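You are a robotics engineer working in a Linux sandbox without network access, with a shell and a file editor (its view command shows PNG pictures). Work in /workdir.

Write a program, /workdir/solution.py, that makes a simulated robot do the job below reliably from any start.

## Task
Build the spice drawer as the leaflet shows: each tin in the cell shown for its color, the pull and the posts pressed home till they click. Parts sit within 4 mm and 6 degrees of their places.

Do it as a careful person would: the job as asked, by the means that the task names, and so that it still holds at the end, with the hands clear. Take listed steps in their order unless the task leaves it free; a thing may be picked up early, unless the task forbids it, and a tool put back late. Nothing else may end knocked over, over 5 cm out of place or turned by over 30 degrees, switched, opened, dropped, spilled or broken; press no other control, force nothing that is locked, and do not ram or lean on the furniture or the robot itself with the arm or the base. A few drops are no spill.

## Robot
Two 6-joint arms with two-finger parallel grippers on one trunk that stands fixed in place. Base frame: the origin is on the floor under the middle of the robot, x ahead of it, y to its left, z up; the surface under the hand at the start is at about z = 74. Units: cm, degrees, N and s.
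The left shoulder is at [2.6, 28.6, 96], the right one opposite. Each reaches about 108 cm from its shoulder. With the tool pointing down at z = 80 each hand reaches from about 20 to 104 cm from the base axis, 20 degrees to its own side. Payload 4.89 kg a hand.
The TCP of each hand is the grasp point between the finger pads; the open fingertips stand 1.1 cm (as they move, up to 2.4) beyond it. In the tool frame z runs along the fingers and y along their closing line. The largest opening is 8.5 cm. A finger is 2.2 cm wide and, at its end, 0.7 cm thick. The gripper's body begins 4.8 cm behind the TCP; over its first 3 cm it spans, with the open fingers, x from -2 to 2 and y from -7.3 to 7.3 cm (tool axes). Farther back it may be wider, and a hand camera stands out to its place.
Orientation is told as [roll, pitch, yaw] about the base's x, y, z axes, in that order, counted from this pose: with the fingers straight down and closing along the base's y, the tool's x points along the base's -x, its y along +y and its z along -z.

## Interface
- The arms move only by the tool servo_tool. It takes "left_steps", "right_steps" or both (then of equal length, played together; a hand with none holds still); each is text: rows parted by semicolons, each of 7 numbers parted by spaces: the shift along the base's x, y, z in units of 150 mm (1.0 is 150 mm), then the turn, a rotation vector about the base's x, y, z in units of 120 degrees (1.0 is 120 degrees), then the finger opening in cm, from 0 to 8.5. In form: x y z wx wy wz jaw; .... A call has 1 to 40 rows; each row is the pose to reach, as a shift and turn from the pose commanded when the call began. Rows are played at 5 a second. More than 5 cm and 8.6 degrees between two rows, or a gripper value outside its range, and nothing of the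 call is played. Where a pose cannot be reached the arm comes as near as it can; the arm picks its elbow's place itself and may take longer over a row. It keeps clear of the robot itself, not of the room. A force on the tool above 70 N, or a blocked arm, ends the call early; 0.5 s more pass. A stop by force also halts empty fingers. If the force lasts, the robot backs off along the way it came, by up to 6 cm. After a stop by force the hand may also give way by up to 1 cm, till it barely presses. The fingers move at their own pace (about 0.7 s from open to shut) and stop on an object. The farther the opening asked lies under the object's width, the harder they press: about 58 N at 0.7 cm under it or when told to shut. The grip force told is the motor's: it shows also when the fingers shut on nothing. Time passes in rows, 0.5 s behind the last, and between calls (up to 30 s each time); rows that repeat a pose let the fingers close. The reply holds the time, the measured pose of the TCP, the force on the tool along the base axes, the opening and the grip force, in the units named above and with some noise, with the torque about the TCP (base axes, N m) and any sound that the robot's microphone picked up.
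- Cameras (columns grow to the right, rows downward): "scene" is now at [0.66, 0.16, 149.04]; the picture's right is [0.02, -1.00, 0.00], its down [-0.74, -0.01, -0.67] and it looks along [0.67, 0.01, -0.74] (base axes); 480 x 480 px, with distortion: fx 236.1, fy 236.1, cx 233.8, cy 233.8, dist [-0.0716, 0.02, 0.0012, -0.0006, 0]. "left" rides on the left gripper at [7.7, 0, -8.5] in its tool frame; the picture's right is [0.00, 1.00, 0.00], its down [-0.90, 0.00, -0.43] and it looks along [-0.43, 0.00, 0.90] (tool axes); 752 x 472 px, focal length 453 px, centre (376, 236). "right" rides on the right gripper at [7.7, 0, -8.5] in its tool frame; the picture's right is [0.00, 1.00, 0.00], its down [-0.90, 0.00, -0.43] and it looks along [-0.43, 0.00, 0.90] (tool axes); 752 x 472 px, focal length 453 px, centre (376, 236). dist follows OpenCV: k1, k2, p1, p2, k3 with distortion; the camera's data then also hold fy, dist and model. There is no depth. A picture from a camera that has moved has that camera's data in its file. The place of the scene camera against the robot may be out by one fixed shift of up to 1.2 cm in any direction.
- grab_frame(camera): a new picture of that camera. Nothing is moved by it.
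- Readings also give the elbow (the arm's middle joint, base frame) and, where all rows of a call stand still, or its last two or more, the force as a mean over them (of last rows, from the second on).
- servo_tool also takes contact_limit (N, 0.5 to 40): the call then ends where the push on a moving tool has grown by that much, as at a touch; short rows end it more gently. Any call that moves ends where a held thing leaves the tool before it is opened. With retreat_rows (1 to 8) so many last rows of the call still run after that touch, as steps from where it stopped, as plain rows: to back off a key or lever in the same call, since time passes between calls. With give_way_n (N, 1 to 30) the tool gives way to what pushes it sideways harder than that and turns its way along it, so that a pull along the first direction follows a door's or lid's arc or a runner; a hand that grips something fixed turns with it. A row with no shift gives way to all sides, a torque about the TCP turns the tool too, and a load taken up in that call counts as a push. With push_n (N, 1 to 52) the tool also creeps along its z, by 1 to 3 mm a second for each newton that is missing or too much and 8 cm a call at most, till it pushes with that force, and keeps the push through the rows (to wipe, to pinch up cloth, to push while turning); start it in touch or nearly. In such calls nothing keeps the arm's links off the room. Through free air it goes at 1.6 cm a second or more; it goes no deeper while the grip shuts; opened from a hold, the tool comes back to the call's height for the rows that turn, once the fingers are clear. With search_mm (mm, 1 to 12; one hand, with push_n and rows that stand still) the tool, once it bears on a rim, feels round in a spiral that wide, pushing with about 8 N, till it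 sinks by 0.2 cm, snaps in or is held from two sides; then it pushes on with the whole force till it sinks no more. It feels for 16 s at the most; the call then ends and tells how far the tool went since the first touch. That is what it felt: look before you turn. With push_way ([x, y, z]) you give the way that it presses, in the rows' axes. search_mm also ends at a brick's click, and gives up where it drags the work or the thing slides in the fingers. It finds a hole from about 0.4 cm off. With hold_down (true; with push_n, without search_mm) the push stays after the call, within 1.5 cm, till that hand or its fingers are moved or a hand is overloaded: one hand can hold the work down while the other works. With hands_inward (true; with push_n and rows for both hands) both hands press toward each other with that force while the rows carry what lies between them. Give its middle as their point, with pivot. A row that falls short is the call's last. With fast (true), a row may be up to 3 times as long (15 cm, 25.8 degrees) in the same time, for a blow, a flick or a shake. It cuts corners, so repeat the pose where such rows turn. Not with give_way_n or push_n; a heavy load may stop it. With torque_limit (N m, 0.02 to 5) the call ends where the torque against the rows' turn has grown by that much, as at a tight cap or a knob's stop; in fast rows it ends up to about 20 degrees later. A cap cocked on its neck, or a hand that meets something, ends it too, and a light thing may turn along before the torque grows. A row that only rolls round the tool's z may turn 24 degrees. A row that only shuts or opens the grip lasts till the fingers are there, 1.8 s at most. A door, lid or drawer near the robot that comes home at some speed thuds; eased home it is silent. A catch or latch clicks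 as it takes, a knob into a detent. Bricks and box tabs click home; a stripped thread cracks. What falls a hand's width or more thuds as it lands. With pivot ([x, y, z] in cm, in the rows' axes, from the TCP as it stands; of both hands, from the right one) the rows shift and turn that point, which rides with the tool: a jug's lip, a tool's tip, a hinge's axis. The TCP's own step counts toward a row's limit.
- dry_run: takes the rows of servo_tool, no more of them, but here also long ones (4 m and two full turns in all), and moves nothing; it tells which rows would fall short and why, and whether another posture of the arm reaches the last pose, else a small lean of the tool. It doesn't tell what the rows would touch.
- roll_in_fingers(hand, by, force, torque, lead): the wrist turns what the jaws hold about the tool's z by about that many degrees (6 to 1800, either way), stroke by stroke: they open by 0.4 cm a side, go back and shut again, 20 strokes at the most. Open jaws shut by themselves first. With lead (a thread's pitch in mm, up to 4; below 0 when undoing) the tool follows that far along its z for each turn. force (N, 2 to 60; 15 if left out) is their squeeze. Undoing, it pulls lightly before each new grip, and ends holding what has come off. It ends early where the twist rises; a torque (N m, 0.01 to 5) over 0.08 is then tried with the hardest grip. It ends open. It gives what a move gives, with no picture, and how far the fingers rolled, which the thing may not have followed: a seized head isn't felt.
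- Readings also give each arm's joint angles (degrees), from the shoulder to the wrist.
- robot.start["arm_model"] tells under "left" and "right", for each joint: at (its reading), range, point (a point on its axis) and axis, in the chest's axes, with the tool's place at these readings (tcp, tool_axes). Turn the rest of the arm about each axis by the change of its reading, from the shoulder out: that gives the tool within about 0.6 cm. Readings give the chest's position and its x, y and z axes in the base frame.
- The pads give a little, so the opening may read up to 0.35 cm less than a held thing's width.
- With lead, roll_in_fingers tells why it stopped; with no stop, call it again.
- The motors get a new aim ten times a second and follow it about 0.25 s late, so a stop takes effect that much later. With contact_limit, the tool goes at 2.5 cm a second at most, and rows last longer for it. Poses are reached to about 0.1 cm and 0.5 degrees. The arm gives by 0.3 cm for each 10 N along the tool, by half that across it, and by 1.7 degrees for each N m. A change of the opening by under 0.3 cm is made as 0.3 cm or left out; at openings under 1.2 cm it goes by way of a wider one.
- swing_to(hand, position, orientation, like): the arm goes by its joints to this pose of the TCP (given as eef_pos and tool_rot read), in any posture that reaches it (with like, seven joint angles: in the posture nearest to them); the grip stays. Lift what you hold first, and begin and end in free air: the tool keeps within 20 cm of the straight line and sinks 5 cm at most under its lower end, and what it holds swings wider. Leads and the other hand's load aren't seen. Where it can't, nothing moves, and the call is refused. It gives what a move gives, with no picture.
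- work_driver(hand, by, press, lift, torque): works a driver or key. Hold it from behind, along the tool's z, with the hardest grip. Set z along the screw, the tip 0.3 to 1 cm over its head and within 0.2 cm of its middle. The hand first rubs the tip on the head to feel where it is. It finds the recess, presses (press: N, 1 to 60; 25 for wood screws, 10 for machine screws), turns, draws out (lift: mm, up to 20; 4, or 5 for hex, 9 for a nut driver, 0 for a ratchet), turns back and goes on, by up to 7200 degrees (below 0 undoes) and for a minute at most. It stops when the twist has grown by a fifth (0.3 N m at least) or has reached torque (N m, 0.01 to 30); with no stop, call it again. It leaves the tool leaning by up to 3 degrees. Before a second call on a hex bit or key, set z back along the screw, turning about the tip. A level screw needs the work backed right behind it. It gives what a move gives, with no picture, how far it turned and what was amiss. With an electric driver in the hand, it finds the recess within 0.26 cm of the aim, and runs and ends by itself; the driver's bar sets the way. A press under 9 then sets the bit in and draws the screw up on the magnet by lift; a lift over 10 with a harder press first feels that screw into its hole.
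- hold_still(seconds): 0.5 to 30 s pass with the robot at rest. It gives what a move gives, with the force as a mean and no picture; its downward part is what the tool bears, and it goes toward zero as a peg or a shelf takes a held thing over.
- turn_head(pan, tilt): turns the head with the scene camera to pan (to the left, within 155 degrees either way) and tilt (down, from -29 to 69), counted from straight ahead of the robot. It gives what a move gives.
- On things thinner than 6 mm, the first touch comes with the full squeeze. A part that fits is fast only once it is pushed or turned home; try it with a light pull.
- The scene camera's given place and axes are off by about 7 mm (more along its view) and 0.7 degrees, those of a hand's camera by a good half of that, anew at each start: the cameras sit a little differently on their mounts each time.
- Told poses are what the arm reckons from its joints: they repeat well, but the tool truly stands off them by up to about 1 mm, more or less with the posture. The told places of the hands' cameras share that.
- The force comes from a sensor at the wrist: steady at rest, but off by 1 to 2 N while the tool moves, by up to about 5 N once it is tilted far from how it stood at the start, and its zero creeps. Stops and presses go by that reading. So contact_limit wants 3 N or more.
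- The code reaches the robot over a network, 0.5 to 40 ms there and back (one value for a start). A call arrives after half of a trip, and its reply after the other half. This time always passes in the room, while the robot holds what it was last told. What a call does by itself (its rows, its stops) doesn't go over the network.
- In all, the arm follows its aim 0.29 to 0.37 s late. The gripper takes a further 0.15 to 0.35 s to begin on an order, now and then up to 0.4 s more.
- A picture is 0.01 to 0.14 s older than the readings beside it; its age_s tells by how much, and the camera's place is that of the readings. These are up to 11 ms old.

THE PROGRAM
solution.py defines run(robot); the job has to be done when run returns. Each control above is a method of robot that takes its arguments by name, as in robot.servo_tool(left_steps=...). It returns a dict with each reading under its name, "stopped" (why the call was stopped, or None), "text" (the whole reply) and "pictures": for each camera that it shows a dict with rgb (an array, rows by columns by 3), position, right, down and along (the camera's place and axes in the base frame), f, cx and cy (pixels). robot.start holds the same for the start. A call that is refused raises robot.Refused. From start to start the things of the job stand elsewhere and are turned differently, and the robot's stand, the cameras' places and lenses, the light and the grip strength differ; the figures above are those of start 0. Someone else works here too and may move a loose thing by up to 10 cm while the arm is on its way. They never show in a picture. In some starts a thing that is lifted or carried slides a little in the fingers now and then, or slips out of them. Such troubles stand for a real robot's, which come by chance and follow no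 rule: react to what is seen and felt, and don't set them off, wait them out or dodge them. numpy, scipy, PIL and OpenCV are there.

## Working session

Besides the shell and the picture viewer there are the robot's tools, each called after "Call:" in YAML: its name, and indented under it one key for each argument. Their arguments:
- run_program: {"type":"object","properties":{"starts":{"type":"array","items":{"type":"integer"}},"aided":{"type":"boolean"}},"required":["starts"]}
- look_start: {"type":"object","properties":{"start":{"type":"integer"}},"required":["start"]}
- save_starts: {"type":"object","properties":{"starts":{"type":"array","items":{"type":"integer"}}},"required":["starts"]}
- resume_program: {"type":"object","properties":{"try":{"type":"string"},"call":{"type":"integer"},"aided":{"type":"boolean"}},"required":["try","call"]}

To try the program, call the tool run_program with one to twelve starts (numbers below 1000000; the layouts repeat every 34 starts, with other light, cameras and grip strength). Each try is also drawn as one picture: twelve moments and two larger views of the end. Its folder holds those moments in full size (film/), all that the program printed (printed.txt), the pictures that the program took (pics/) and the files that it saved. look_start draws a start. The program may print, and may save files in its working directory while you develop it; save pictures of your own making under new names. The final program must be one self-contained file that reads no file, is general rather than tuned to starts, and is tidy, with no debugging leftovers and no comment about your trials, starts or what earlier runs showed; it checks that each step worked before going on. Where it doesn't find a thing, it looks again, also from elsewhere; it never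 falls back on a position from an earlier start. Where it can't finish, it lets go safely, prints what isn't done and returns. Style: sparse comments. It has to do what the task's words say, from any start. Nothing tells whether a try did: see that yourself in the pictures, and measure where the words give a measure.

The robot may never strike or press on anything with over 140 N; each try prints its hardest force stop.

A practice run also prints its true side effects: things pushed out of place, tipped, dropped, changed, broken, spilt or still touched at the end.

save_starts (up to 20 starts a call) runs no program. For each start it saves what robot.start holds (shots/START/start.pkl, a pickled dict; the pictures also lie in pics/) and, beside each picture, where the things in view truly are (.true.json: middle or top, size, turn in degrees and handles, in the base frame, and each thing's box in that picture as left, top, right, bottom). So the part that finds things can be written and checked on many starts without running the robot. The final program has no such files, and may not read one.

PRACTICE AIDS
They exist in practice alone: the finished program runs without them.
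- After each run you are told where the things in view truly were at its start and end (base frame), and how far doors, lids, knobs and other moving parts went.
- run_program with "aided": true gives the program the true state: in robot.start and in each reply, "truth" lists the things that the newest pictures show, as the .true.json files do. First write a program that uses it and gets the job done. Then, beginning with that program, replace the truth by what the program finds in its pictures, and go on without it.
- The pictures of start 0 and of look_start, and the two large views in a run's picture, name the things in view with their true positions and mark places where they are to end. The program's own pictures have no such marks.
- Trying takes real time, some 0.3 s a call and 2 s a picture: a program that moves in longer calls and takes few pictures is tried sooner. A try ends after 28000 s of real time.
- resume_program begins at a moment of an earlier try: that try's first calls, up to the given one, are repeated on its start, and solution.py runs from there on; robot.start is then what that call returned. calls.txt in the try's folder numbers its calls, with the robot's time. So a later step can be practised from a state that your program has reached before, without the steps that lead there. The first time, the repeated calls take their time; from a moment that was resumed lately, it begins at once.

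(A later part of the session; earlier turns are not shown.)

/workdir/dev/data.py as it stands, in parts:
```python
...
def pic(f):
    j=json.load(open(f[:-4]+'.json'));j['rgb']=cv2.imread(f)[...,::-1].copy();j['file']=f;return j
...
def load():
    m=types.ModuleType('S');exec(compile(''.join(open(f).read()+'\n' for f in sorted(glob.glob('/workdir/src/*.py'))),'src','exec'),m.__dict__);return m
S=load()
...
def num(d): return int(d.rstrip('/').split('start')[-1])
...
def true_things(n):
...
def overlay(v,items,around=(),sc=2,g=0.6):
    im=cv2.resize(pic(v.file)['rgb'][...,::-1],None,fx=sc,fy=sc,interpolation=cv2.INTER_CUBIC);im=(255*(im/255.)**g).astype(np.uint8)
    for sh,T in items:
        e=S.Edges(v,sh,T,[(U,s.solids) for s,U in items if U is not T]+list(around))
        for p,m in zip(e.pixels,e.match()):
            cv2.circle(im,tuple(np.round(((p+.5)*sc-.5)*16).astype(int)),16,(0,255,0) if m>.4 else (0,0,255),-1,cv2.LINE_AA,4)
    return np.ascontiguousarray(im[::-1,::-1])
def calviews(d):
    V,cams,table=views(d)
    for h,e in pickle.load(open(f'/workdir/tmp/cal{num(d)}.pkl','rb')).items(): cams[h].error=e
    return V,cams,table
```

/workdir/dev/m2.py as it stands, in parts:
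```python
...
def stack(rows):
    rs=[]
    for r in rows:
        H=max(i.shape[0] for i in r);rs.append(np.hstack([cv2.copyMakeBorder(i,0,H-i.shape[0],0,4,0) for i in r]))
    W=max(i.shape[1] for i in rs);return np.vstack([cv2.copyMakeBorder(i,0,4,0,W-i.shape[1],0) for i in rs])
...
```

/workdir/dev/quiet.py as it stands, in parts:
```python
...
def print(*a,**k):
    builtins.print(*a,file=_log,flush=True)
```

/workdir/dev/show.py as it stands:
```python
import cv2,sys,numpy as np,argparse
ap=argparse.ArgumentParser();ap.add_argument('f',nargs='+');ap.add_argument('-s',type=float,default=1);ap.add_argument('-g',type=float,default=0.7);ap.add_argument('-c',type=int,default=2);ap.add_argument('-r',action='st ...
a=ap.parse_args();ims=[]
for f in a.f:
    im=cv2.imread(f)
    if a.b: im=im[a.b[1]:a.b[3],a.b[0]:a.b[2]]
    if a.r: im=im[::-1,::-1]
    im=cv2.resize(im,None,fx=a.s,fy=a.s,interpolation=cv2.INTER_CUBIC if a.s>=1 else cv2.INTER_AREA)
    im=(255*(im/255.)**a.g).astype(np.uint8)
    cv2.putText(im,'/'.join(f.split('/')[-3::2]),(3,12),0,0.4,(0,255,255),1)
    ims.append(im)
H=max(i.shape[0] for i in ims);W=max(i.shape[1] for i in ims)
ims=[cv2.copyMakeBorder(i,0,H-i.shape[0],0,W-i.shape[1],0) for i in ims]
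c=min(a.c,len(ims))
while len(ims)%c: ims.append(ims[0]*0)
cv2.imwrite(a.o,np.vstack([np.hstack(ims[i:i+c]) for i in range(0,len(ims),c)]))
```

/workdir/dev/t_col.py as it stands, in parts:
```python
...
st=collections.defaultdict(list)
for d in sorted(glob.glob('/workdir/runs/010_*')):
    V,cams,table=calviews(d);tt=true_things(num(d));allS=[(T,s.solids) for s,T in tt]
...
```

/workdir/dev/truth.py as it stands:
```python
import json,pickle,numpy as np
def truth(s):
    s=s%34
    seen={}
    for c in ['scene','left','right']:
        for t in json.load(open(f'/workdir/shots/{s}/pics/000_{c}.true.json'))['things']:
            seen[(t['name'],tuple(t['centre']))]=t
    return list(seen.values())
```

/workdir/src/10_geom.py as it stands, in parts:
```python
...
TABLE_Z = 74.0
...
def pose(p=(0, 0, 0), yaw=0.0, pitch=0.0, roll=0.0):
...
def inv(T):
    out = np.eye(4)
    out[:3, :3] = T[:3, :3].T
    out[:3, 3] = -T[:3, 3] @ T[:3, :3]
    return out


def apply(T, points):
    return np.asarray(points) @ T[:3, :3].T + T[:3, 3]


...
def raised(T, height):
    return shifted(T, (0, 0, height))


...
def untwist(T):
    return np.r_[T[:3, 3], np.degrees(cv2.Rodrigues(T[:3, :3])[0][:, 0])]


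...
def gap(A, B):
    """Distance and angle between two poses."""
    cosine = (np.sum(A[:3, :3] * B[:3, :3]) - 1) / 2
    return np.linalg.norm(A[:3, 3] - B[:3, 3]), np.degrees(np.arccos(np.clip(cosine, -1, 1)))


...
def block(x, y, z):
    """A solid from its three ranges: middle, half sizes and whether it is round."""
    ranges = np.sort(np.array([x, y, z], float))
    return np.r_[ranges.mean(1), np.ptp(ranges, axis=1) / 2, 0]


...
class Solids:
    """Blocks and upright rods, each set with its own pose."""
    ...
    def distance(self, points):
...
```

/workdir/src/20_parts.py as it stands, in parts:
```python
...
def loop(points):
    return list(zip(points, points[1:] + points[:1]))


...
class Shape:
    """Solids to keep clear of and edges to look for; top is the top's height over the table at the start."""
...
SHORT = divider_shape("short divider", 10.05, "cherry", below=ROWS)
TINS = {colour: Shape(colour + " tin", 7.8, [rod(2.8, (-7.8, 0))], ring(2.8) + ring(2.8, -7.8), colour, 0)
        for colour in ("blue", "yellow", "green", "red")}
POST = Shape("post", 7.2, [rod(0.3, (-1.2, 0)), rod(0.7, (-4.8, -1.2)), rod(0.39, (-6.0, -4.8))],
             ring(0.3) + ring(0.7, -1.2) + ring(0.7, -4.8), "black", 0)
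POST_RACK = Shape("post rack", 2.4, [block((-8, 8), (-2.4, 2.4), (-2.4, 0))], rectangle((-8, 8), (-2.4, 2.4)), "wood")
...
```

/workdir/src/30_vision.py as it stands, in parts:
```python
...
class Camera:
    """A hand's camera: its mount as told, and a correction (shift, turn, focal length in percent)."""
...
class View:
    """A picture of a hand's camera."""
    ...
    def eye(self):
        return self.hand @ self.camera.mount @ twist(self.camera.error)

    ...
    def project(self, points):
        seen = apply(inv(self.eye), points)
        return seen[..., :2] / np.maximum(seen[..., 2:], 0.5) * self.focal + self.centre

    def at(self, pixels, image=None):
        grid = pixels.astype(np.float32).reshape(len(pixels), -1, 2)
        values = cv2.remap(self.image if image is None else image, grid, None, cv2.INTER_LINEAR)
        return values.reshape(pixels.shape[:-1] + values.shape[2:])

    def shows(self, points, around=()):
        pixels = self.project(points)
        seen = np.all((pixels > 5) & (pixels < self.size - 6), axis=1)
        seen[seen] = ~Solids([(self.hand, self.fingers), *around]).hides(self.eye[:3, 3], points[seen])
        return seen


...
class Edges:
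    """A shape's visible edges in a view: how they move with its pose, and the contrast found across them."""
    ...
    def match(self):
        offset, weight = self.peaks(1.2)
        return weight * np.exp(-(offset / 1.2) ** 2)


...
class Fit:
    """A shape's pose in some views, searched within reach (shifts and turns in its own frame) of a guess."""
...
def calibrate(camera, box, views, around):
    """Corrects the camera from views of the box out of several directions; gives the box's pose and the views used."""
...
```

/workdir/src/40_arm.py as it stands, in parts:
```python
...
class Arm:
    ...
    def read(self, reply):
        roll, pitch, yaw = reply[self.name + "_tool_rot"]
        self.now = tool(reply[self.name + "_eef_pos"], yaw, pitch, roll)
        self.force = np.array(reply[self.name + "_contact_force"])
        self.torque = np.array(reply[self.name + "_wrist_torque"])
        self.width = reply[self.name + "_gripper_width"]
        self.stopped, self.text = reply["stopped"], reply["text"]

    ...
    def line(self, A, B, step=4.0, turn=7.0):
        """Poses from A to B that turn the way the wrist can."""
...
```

```bash
cd /workdir; python3 - <<'EOF'
p='/workdir/src/30_vision.py';s=open(p).read()
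s+='''

# ---------------------------------------------------------------- finding things

# Mean and spread of log(R / G), log(B / G) and log(G), counted from the table's colour.
COLOURS = {"red": ((1.4, 0.0, -0.4), (0.4, 0.16, 0.8)), "yellow": ((0.48, -1.12, 0.65), (0.13, 0.3, 0.6)),
           "blue": ((-0.34, 0.68, 0.0), (0.18, 0.24, 0.8)), "green": ((-0.35, -0.55, 0.1), (0.16, 0.22, 0.8)),
           "metal": ((0.23, 0.08, 1.0), (0.09, 0.09, 0.7)), "black": ((0.17, 0.18, -1.7), (0.25, 0.25, 0.6)),
           "wood": ((0.34, -0.17, 0.75), (0.12, 0.12, 0.6)), "walnut": ((0.63, -0.22, -0.55), (0.15, 0.15, 0.7)),
           "cherry": ((0.57, -0.4, 0.0), (0.13, 0.15, 0.65)), "white": ((0.21, 0.06, 0.75), (0.08, 0.09, 0.6)),
           "gold": ((0.56, -1.2, -0.15), (0.14, 0.28, 0.7))}


def tones(rgb):
    log = np.log(rgb + 4)
    return np.stack([log[..., 0] - log[..., 1], log[..., 2] - log[..., 1], log[..., 1]], -1)


def likeness(view, table, colour):
    """How much each pixel looks like the colour, with the table's green as the measure of the light."""
    spots = apply(table, [(x, y, 0) for x in range(-33, 34, 2) for y in range(-58, 59, 2)])
    found = tones(view.at(view.project(spots[view.shows(spots)])[:, None])[:, 0])
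    plain = np.median(found[found[:, 0] <= np.quantile(found[:, 0], 0.45)], axis=0)
    mean, spread = np.array(COLOURS[colour], np.float32)
    return np.exp(-0.25 * np.sum(((tones(view.image) - plain.astype(np.float32) - mean) / spread) ** 2, axis=2))


def top_face(shape):
    """Points on a shape's top face and just beside it."""
    solids = Solids([(np.eye(4), shape.solids)])
    xs, ys = (np.linspace(-h - 0.9, h + 0.9, 2 * int(h / 0.3) + 7) for h in shape.high[:2])
    points = np.array([(x, y, -0.1 if shape is not FRONT else -0.35) for x in xs for y in ys])
    away = solids.distance(points)
    pick = np.random.default_rng(0).permutation
    return pick(points[away < -0.04])[:40], pick(points[(away > 0.55) & (away < 0.95)])[:50]


def scan(shape, views, table, area, half, count):
    """The likeliest poses of an upright shape within a rectangle, by the edges and the colour of its top."""
    cell, bins = 0.3, 12
    pad = int(np.linalg.norm(shape.high[:2]) / cell) + 8
    xs, ys = (np.arange(-pad - int(h / cell), pad + int(h / cell) + 1) * cell for h in half)
    plane = raised(area, TABLE_Z + shape.top - area[2, 3])
    grid = apply(plane, np.stack(np.broadcast_arrays(xs[:, None], ys, 0), -1))
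    edges, colour = np.zeros((bins, *grid.shape[:2]), np.float32), np.zeros(grid.shape[:2], np.float32)
    hull, weight = np.ones_like(colour), np.full_like(colour, 0.15)
    for view in views:
        pixels = view.project(grid)
        valid = view.at(pixels, view.mask()) > 0.99
        if not valid.any():
            continue
        like = view.at(pixels, likeness(view, table, shape.colour))
        flat = np.log(view.at(pixels, cv2.GaussianBlur(view.image, (0, 0), 1.0)) + 12)
        dx, dy = cv2.Sobel(flat, -1, 0, 1, scale=0.125), cv2.Sobel(flat, -1, 1, 0, scale=0.125)
        xx, xy, yy = (dx * dx).sum(2), (dx * dy).sum(2), (dy * dy).sum(2)
        size = (xx + yy) / (xx + yy + 0.12 ** 2) * valid
        angle = 0.5 * np.arctan2(2 * xy, xx - yy)
        for k in range(bins):
            edges[k] += size * np.cos(angle - k * np.pi / bins) ** 8
        colour += like * valid
        hull = np.where(valid, np.minimum(hull, like), hull)
        weight += valid
    edges = np.array([cv2.GaussianBlur(e / weight, (0, 0), 0.6) for e in edges])
    colour, hull = colour / weight, hull * (weight > 1)
    rim = shape.edges[np.all(shape.edges[..., 2] > -0.35, axis=1) & (np.abs(np.diff(shape.edges[..., 2])[:, 0]) < 0.01)]
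    rim = rim[::len(rim) // 70 + 1]
    along = np.arctan2(*(rim[:, 1] - rim[:, 0]).T[1::-1])
    inside, beside = top_face(shape)

    def total(maps, points, turn):
        index = np.rint(apply(turn, points)[:, :2] / cell).astype(int) + pad
        return sum(m[i:i + len(xs) - 2 * pad, j:j + len(ys) - 2 * pad] for m, (i, j) in zip(maps, index)) / len(points)

    best, yaws = np.full((len(xs) - 2 * pad, len(ys) - 2 * pad), -np.inf, np.float32), 0
    for yaw in np.arange(0, 180 if shape.period else 1, 2.5):
        turn = pose(yaw=yaw)
        facing = np.rint((along + np.radians(yaw + 90)) / np.pi * bins).astype(int) % bins
        score = (1.5 * total((edges[k] for k in facing), rim.mean(1), turn) + total(itertools.repeat(colour), inside, turn)
                 - total(itertools.repeat(hull), beside, turn))
        best, yaws = np.maximum(best, score), np.where(score > best, yaw, yaws)
    i, j = np.nonzero(best == cv2.dilate(best, np.ones((11, 11), np.uint8)))
    order = np.argsort(-best[i, j])[:count]
    return [(plane @ pose((xs[a + pad], ys[b + pad], 0), yaws[a, b]), best[a, b]) for a, b in zip(i[order], j[order])]


def colour_share(shape, T, views, table, around):
    points, found = apply(T, top_face(shape)[0]), [np.zeros(3)]
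    for view in views:
        seen = points[view.shows(points, around)]
        if len(seen):
            found.append(view.at(view.project(seen)[:, None], likeness(view, table, shape.colour))[:, 0])
    return np.concatenate(found).mean()


def which_way(shape, T, views, around):
    """Of a pose and its half turn, the one that the shape's one-sided edges speak for, and how clearly."""
    middles = shape.edges.mean(1)
    votes = []
    for turned in (T, T @ pose(yaw=180)):
        vote = 0.0
        for view in views:
            edges = Edges(view, shape, turned, around)
            alone = np.linalg.norm(edges.points[:, None] - middles * (-1, -1, 1), axis=2).min(1) > 0.12
            vote += np.sum(edges.match()[alone] - 0.35)
        votes.append(vote)
    return T @ pose(yaw=180 * np.argmax(votes)), abs(votes[0] - votes[1])
'''
s=s.replace('''    def shows(self''','''    def mask(self):
        """1 where the fingers leave the picture free."""
        free = np.pad(np.ones(self.size[::-1] - 12, np.float32), 6)
        for solid in self.fingers:
            corners = solid[:3] + (solid[3:6] + 0.2) * list(itertools.product((1, -1), repeat=3))
            cv2.fillConvexPoly(free, cv2.convexHull(self.project(apply(self.hand, corners)).astype(np.int32)), 0)
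        return free

    def shows(self''')
open(p,'w').write(s)
EOF
cd dev; cat > t_scan.py <<'EOF'
from data import *
import time
ds=[d for d in sorted(glob.glob('/workdir/runs/010_*')) if len(sys.argv)<2 or str(num(d)) in sys.argv[1:]]
for d in ds:
    V,cams,table=calviews(d);tt=true_things(num(d));sv=[v for v in V if v.tag=='survey'];t=time.time();line=[]
    for sh in [S.BOX,S.FRONT,*S.TINS.values(),S.LONG,S.SHORT,S.RAIL,S.POST_RACK,S.PULL]:
        tr=[T for s,T in tt if s is sh];around=[(T,s.solids) for s,T in tt if s is not sh and s in (S.FRONT,S.BOX,S.POST,*S.TINS.values())]
        c=S.scan(sh,sv,table,table,(33,58),len(tr)+2);o=[]
        for T,sc in c:
            e=min(np.linalg.norm((T-U)[:2,3]) for U in tr)
            f=S.Fit(sh,T,sv,(.8,.8,0,0,0,3*(sh.period>0)),around);col=S.colour_share(sh,f.pose,sv,table,around)
            e2=min(np.linalg.norm((f.pose-U)[:2,3]) for U in tr)
            o.append((e<1.5,sc,f.quality,col,e2))
            if e<1.5 and sh.period==360:
                W,m=S.which_way(sh,f.pose,[v for v in V],around);line.append('%s flip %s %.0f'%(sh.name,S.gap(W,tr[0])[1]<90,m))
        o=np.array(o);g=o[o[:,0]>0];b=o[o[:,0]==0]
        line.append('%s%s %s|%s'%(sh.name[:3],'' if len(g)==len(tr) else ' MISS',' '.join('%.2f'%x for x in [*g[:,1:4].min(0,initial=9),g[:,4].max(initial=0)]),' '.join('%.2f'%x for x in b[b[:,1:4].sum(1).argmax(),1:4])))
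    print(num(d),'%.0fs'%(time.time()-t),'; '.join(line).replace('0.','.'))
EOF
(python3 t_scan.py 0 1 11 19 2 21 > ../tmp/a.txt 2>&1 & python3 t_scan.py 23 24 25 3 31 33 > ../tmp/b.txt 2>&1; wait; cat ../tmp/a.txt ../tmp/b.txt)
```

```text
0 20s box flip True 9; box 1.46 .44 .64 .27|1.06 .26 .54; front flip True 19; fro 1.22 .65 .58 .17|1.12 .17 .64; blu 1.64 .59 .84 .36|.96 .72 .00; yel 1.81 .68 .85 .27|.93 .64 .00; gre 1.30 .38 .77 .27|.96 .72 .00; red 1.56 .63 .71 .28|.95 .72 .00; lon 1.18 .25 .63 .11|1.17 .34 .32; sho 1.38 .55 .43 .23|1.47 .33 .55; rai 1.60 .77 .82 .28|1.13 .41 .72; pos 1.40 .83 .46 .24|1.01 .46 .21; pull flip True 33; pul 1.46 .66 .74 .15|.85 .33 .01
1 19s box flip True 30; box 1.27 .52 .61 .15|.86 .27 .48; front flip True 28; fro 1.55 .77 .77 .23|1.13 .16 .61; blu 1.66 .64 .90 .13|.94 .72 .00; yel 1.57 .71 .64 .09|.95 .64 .00; gre 1.41 .62 .80 .16|.94 .72 .00; red 1.49 .60 .61 .05|.94 .72 .01; lon 1.36 .34 .70 .16|1.10 .46 .41; sho 1.52 .61 .67 .25|1.30 .23 .51; rai 1.57 .73 .78 .15|1.04 .29 .62; pos 1.37 .84 .61 .10|.95 .45 .19; pull flip True 3; pul 1.50 .60 .72 .34|.86 .43 .02
11 19s box flip True 34; box 1.40 .63 .63 .09|.92 .36 .52; front flip True 41; fro 1.57 .62 .87 .03|1.13 .30 .84; blu 1.66 .52 .90 .02|.89 .52 .00; yel .98 .65 .56 .17|.88 .20 .48; gre 1.09 .50 .55 .25|.89 .52 .00; red 1.27 .51 .40 .17|.80 .52 .00; lon 1.45 .40 .62 .09|1.13 .54 .44; sho 1.54 .65 .75 .09|1.37 .27 .55; rai 1.35 .62 .66 .16|.87 .23 .34; pos 1.46 .81 .52 .12|1.11 .51 .39; pull flip True 14; pul 1.34 .49 .70 .09|.86 .30 .03
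19 19s box flip True 14; box 1.65 .82 .74 .13|1.09 .38 .60; front flip True 29; fro 1.18 .66 .67 .17|1.05 .37 .30; blu 1.42 .56 .80 .12|1.00 .69 .00; yel 1.79 .68 .80 .10|.98 .69 .00; gre 1.31 .50 .84 .20|1.01 .69 .00; red 1.66 .70 .76 .20|.98 .69 .00; lon 1.56 .54 .74 .19|1.24 .37 .53; sho 1.69 .59 .64 .14|1.40 .16 .63; rai 1.61 .86 .68 .18|1.01 .33 .59; pos 1.42 .86 .54 .13|1.06 .60 .52; pull flip True 20; pul 1.67 .61 .88 .18|.85 .37 .09
2 21s box flip True 42; box 1.46 .62 .74 .09|1.05 .31 .58; front flip True 28; fro 1.63 .58 .91 .12|1.05 .13 .77; blu 1.69 .59 .78 .03|.88 .68 .00; yel 1.16 .69 .45 .13|.99 .58 .01; gre 1.33 .53 .64 .01|.95 .60 .00; red 1.54 .55 .60 .11|.95 .60 .00; lon 1.43 .58 .73 .09|1.21 .38 .54; sho 1.77 .61 .76 .12|1.40 .46 .47; rai 1.61 .72 .74 .12|1.33 .44 .59; pos 1.69 .87 .78 .09|1.30 .34 .50; pull flip True 23; pul 1.60 .61 .90 .07|.95 .33 .12
21 19s box flip True 32; box 1.03 .72 .50 .06|.74 .43 .57; front flip True 39; fro 1.52 .61 .86 .21|1.05 .29 .85; blu .90 .55 .50 .03|.99 .62 .00; yel 1.19 .63 .18 .03|1.03 .54 .00; gre 1.34 .52 .67 .09|1.01 .62 .00; red 1.51 .53 .55 .02|1.02 .62 .00; lon 1.27 .61 .71 .07|1.20 .43 .44; sho 1.82 .61 .76 .21|1.32 .53 .41; rai 1.18 .82 .35 .08|.96 .30 .51; pos 1.45 .95 .65 .03|1.02 .27 .19; pull flip True 17; pul 1.49 .49 .70 .06|.98 .31 .12
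23 20s box flip True 39; box 1.53 .54 .71 .05|1.01 .29 .51; front flip True 42; fro 1.49 .72 .74 .11|1.11 .32 .57; blu 1.29 .47 .81 .25|.95 .60 .00; yel 1.72 .61 .79 .12|.99 .55 .00; gre 1.40 .47 .84 .21|.95 .60 .00; red 1.55 .58 .64 .28|.94 .60 .00; lon 1.32 .39 .70 .07|1.15 .30 .57; sho 1.47 .55 .55 .14|1.25 .49 .00; rai 1.76 .76 .81 .13|.93 .44 .65; pos 1.37 .68 .57 .12|1.02 .20 .27; pull flip True 5; pul 1.46 .53 .78 .06|.86 .28 .02
24 18s box flip True 28; box 1.51 .58 .77 .08|.99 .30 .47; front flip True 16; fro 1.28 .67 .67 .17|1.05 .42 .63; blu 1.73 .61 .87 .04|1.01 .73 .00; yel 1.77 .71 .78 .07|.91 .64 .00; gre 1.65 .58 .84 .02|1.01 .73 .00; red 1.60 .50 .70 .10|.98 .73 .00; lon 1.41 .32 .69 .09|1.16 .19 .54; sho 1.47 .72 .57 .20|1.48 .44 .54; rai 1.43 .72 .60 .10|1.03 .31 .62; pos 1.26 .87 .35 .10|1.16 .29 .15; pull flip True 11; pul 1.57 .72 .80 .16|.85 .37 .02
25 20s box flip True 31; box 1.31 .50 .58 .12|.90 .25 .50; front flip True 30; fro 1.34 .59 .91 .07|1.17 .25 .55; blu 1.56 .47 .76 .15|1.03 .60 .00; yel 1.29 .58 .24 .19|.97 .56 .01; gre 1.19 .52 .61 .16|1.05 .60 .01; red 1.31 .56 .40 .17|1.04 .60 .01; lon 1.38 .57 .74 .15|1.21 .38 .59; sho 1.65 .56 .78 .17|1.47 .44 .56; rai 1.40 .59 .58 .17|1.04 .37 .81; pos 1.56 .80 .72 .17|1.19 .41 .40; pull flip True 32; pul 1.52 .55 .77 .05|.90 .36 .13
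3 20s box flip True 11; box 1.70 .60 .81 .23|1.09 .27 .63; front flip True 9; fro 1.31 .57 .73 .14|1.08 .29 .57; blu 1.69 .64 .93 .27|.90 .63 .00; yel 1.71 .66 .87 .23|.90 .59 .00; gre 1.65 .59 .84 .28|.90 .63 .00; red 1.57 .57 .77 .27|.89 .63 .00; lon 1.46 .40 .79 .20|1.20 .25 .60; sho 1.70 .63 .79 .20|1.35 .30 .46; rai 1.66 .84 .78 .27|1.38 .52 .62; pos 1.46 .84 .57 .22|1.00 .47 .18; pull flip True 22; pul 1.70 .61 .92 .10|.92 .38 .03
31 21s box flip True 28; box 1.43 .66 .76 .12|.99 .37 .58; front flip True 35; fro 1.61 .71 .90 .17|1.07 .34 .40; blu 1.45 .68 .81 .11|1.03 .81 .00; yel 1.75 .73 .74 .14|.99 .66 .00; gre 1.03 .65 .37 .13|1.02 .81 .00; red 1.46 .65 .53 .15|1.03 .81 .00; lon 1.46 .61 .82 .10|1.33 .43 .67; sho 1.76 .65 .79 .16|1.36 .52 .47; rai 1.39 .78 .64 .11|1.01 .33 .69; pos 1.61 .92 .67 .10|1.12 .65 .59; pull flip True 38; pul 1.51 .70 .84 .07|.97 .27 .11
33 19s box flip True 34; box 1.66 .61 .79 .11|1.04 .38 .61; front flip True 20; fro 1.52 .64 .81 .08|1.09 .24 .67; blu 1.34 .63 .72 .05|.95 .64 .00; yel 1.72 .67 .84 .12|.95 .63 .00; gre 1.49 .55 .86 .03|.95 .64 .00; red 1.65 .63 .77 .08|.94 .64 .00; lon 1.38 .48 .68 .05|1.21 .35 .65; sho 1.68 .55 .59 .06|1.27 .41 .36; rai 1.68 .88 .79 .13|1.06 .41 .72; pos 1.13 .70 .53 .06|.95 .47 .19; pull flip True 20; pul 1.59 .69 .83 .09|.90 .28 .09
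```

```bash
cd /workdir; wc -l src/*.py; ls runs | tail -3; ls runs/004_start8/pics/*.png runs/005_start8/pics/*.png | xargs -n1 basename | tr '\n' ' '; python3 dev/show.py -r -s 0.4 -c 5 runs/005_start8/pics/0{09,12,14,16,20,22}_right.png runs/005_start8/pics/0{28,30}_left.png $(ls runs/005_start8/pics/0[4-9]*_right.png)
```

```text
  129 src/10_geom.py
  114 src/20_parts.py
  328 src/30_vision.py
  131 src/40_arm.py
   85 src/50_plan.py
  787 total
010_start3
010_start31
010_start33
000_left.png 000_right.png 000_scene.png 005_right.png 007_right.png 009_right.png 012_right.png 015_right.png 018_right.png 022_right.png 024_right.png 026_right.png 029_right.png 031_right.png 037_left.png 039_left.png 043_left.png 046_left.png 049_left.png 053_right.png 055_right.png 059_right.png 061_right.png 000_left.png 000_right.png 000_scene.png 004_scene.png 006_scene.png 009_right.png 012_right.png 014_right.png 016_right.png 020_right.png 022_right.png 028_left.png 030_left.png 040_right.png 043_right.png 045_right.png 048_right.png 050_right.png 053_right.png 055_right.png 057_right.png 061_left.png 063_left.png 067_left.png 069_left.png 075_right.png 077_right.png 081_right.png 092_left.png 095_left.png 098_left.png 103_left.png 106_right.png 108_right.png 120_left.png 123_left.png 125_left.png 
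```

View /workdir/tmp/v.png

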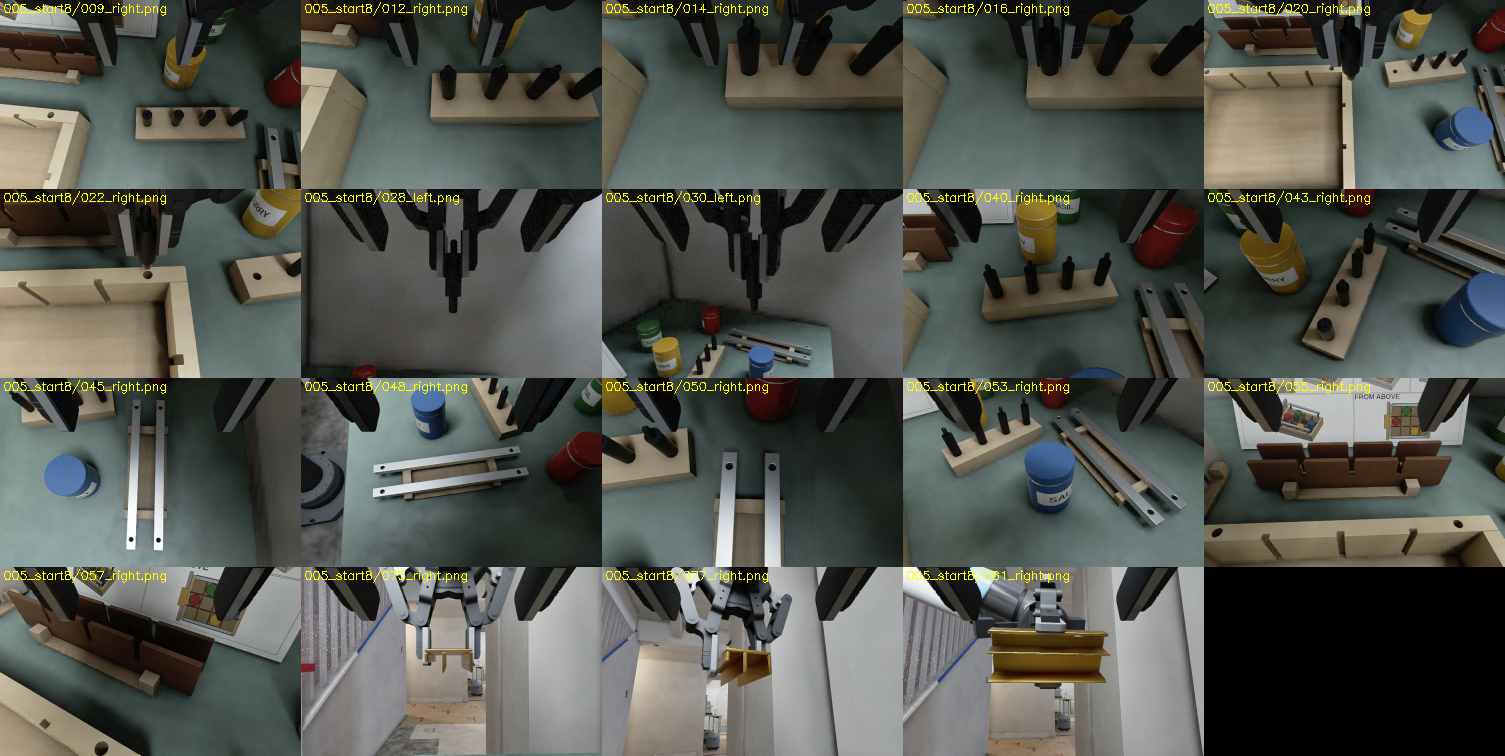

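```bash
cd /workdir/dev; cat > t_ov.py <<'EOF'
from data import *
st=pickle.load(open('/workdir/shots/8/start.pkl','rb'));cams={h:S.Camera(st,h) for h in ('left','right')}
mk=lambda f,j=8.5:(lambda v:(setattr(v,'file',f),v)[1])(S.View(pic(f),cams['left' if 'left' in f else 'right'],j))
tt=true_things(8);box=[T for s,T in tt if s is S.BOX][0]
vs=[mk(f) for f in sorted(glob.glob('/workdir/runs/00[34]_start8/pics/0*_right.png'))[1:]]
B,u=S.calibrate(cams['right'],box,vs,[]);print(cams['right'].error,len(u))
ims=[]
for f,sh,near in [('053',S.TINS['blue'],None),('040',S.TINS['yellow'],None),('050',S.RAIL,None),('040',S.POST,None),('057',S.LONG,None),('053',S.RAIL,None)]:
    v=mk(f'/workdir/runs/005_start8/pics/{f}_right.png');items=[]
    for s,T in tt:
        if s is sh:
            ar=[(U,q.solids) for q,U in tt if U is not T]
            F=S.Fit(s,T,[v],(.5,.5,0,0,0,2*(s.period>0)),ar);items.append((s,F.pose));print(f,s.name,F.quality,F.seen,S.untwist(S.inv(T)@F.pose))
    im=overlay(v,items,[(U,q.solids) for q,U in tt if q is not sh],2,.7);c=np.mean([S.Edges(v,s,T,[]).pixels.mean(0) for s,T in items],0);c=(v.size-c)*2
    ims.append(cv2.getRectSubPix(im,(520,520),tuple(map(float,c))))
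cv2.imwrite('/workdir/tmp/v.png',np.vstack([np.hstack(ims[:3]),np.hstack(ims[3:])]))
EOF
python3 t_ov.py
```

```text
[-0.14 -0.29  0.76  0.19 -0.51  0.13 -0.07] 10
053 blue tin 0.6741336742548283 63 [ 0.05  0.   -0.    0.    0.    0.  ]
040 yellow tin 0.7139043422321185 63 [-0.02 -0.03  0.    0.    0.    0.  ]
050 rail 0.61606984914057 48 [-0.03  0.01 -0.    0.    0.    0.29]
050 rail 0.6653165349411418 48 [-0.06 -0.01 -0.   -0.    0.    0.28]
040 post 0.6426866262002965 47 [-0.11  0.04 -0.    0.    0.    0.  ]
040 post 0.5869545405907316 45 [-0.05  0.07 -0.    0.    0.    0.  ]
040 post 0.6353705344245296 47 [-0.    0.08 -0.    0.    0.    0.  ]
040 post 0.6679888965755999 45 [ 0.02  0.09 -0.    0.    0.    0.  ]
057 long divider 0.7311836992591407 121 [-0.07  0.08  0.    0.    0.   -0.31]
057 long divider 0.7262061945818418 85 [-0.06  0.08  0.   -0.   -0.   -0.23]
053 rail 0.7728813601018161 114 [-0.01 -0.1   0.   -0.   -0.    0.1 ]
053 rail 0.7806850434419378 114 [-0.05 -0.12  0.   -0.   -0.    0.05]
```

View /workdir/tmp/v.png

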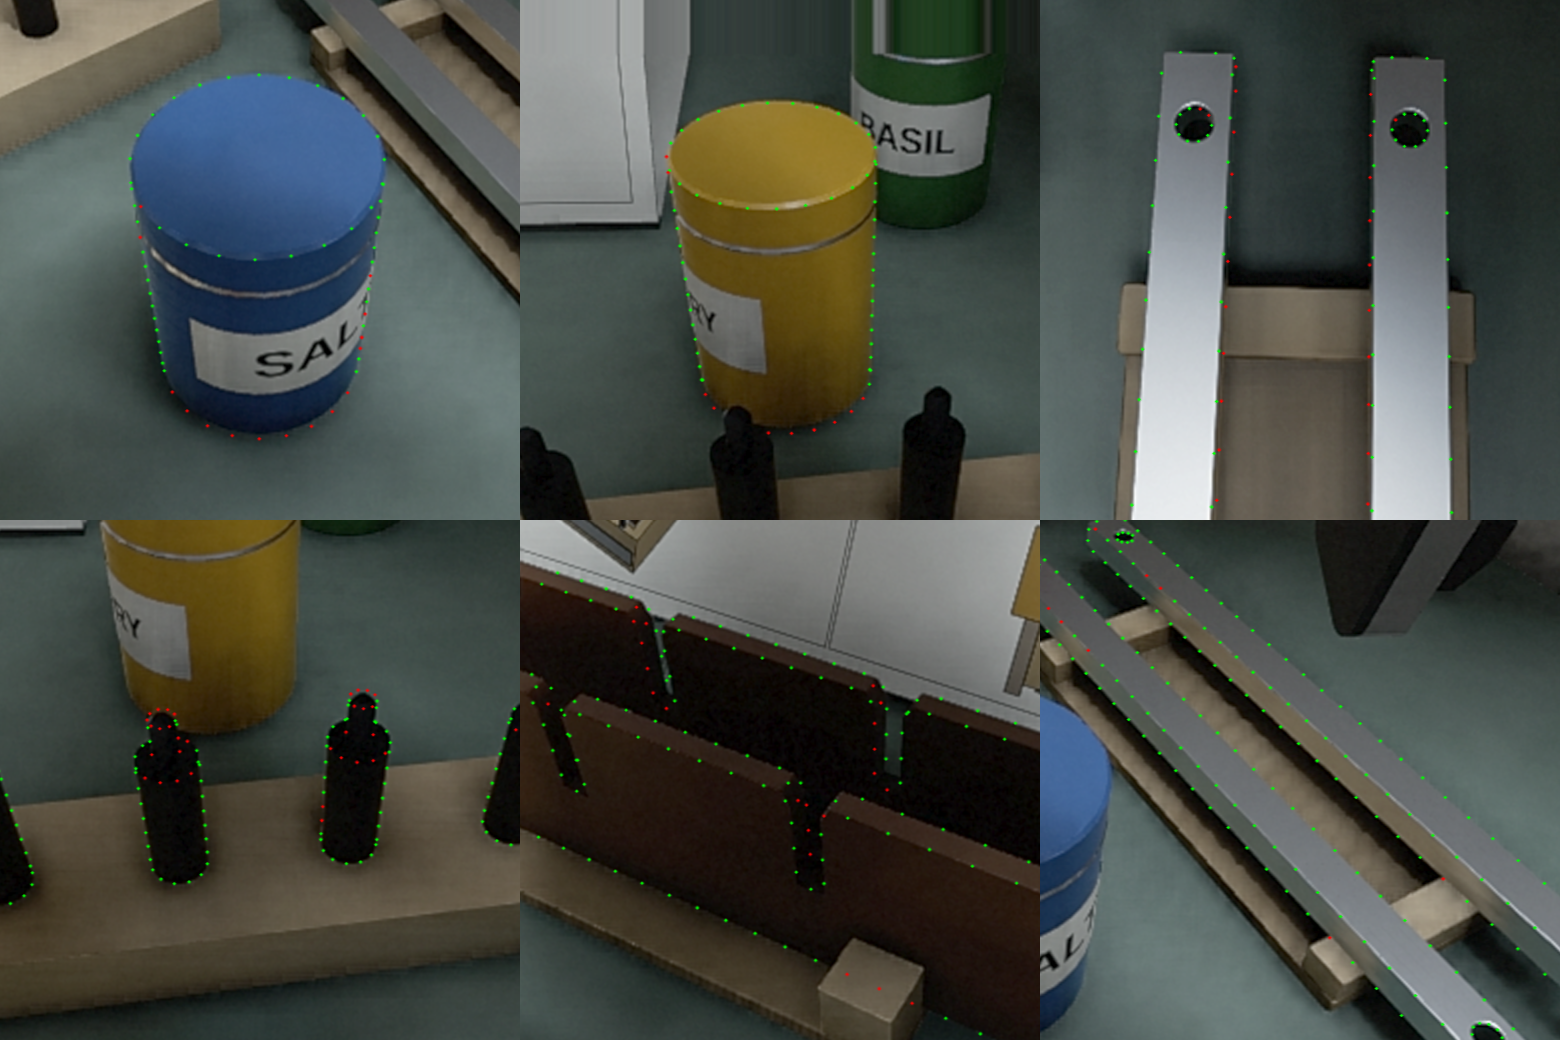

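```bash
cd /workdir; sed -i 's/ring(2.8) + ring(2.8, -7.8)/ring(2.8) + ring(2.55, -7.8)/; s/ring(0.3) + ring(0.7, -1.2) + ring(0.7, -4.8)/ring(0.18) + ring(0.7, -1.2) + ring(0.7, -4.8)/' src/20_parts.py; cd dev; cat > t_leaf.py <<'EOF'
from data import *
from vis0 import grid
def sheet(u,v,tilt=30): return (v*np.sin(np.radians(tilt)),-u,v*np.cos(np.radians(tilt)))
def mk(W,H,tilt): return S.Shape('leaflet',0,[S.block((9,9.1),(0,.1),(0,.1))],S.loop([sheet(u,v,tilt) for u,v in((-W/2,0),(W/2,0),(W/2,H),(-W/2,H))]),'white')
ims=[]
for n in (31,2,25):
    V,cams,table=calviews(f'/workdir/runs/010_start{n}');vs=[v for v in V if v.tag!='box' and v.camera.name=='right']
    best=max((S.Fit(mk(41.3,29.7,30),table@S.pose((14,y,.9),w),vs,(3,3.5,.3,0,0,4)) for y in range(-12,13,6) for w in(-6,0,6)),key=lambda f:f.quality)
    print(n,S.untwist(S.inv(table)@best.pose),best.quality)
    r=[]
    for W in np.arange(40.8,42.5,.15):
        f=S.Fit(mk(W,29.7,30),best.pose,vs,(.6,.6,.6,0,1.5,1));r.append((f.quality,W,f.pose))
    q,W,T=max(r,key=lambda a:a[0]);print(q,W,S.untwist(S.inv(table)@T))
    v=[v for v in V if v.tag=='leaflet'][0]
    res=0.03;ur=(-22,22);vr=(-1,13)
    a=np.arange(ur[0],ur[1],res)+res/2;b=np.arange(vr[1],vr[0],-res)-res/2
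    P=np.stack(np.broadcast_arrays(*sheet(a[None],b[:,None])),-1)
    ims.append(grid(v.at(v.project(S.apply(T,P))).astype(np.uint8),ur,vr,res,1))
cv2.imwrite('/workdir/tmp/v.png',np.vstack(ims[:2]))
EOF
python3 t_leaf.py
```

```text
31 [14.792  0.467  1.124 -0.    -0.    -5.702] 0.8260823629866262
0.8503658582307009 41.24999999999999 [14.818  0.438  1.094 -0.018 -0.356 -5.712]
2 [13.238  5.307  0.479 -0.    -0.    -2.655] 0.8959425361014571
0.9657910287962908 42.149999999999984 [13.26   5.731  0.476  0.     0.014 -2.662]
25 [14.585  9.516  0.547 -0.     0.     1.712] 0.7423774796638583
0.7405147027115784 42.149999999999984 [14.575  9.941  0.54   0.    -0.01   1.711]
```

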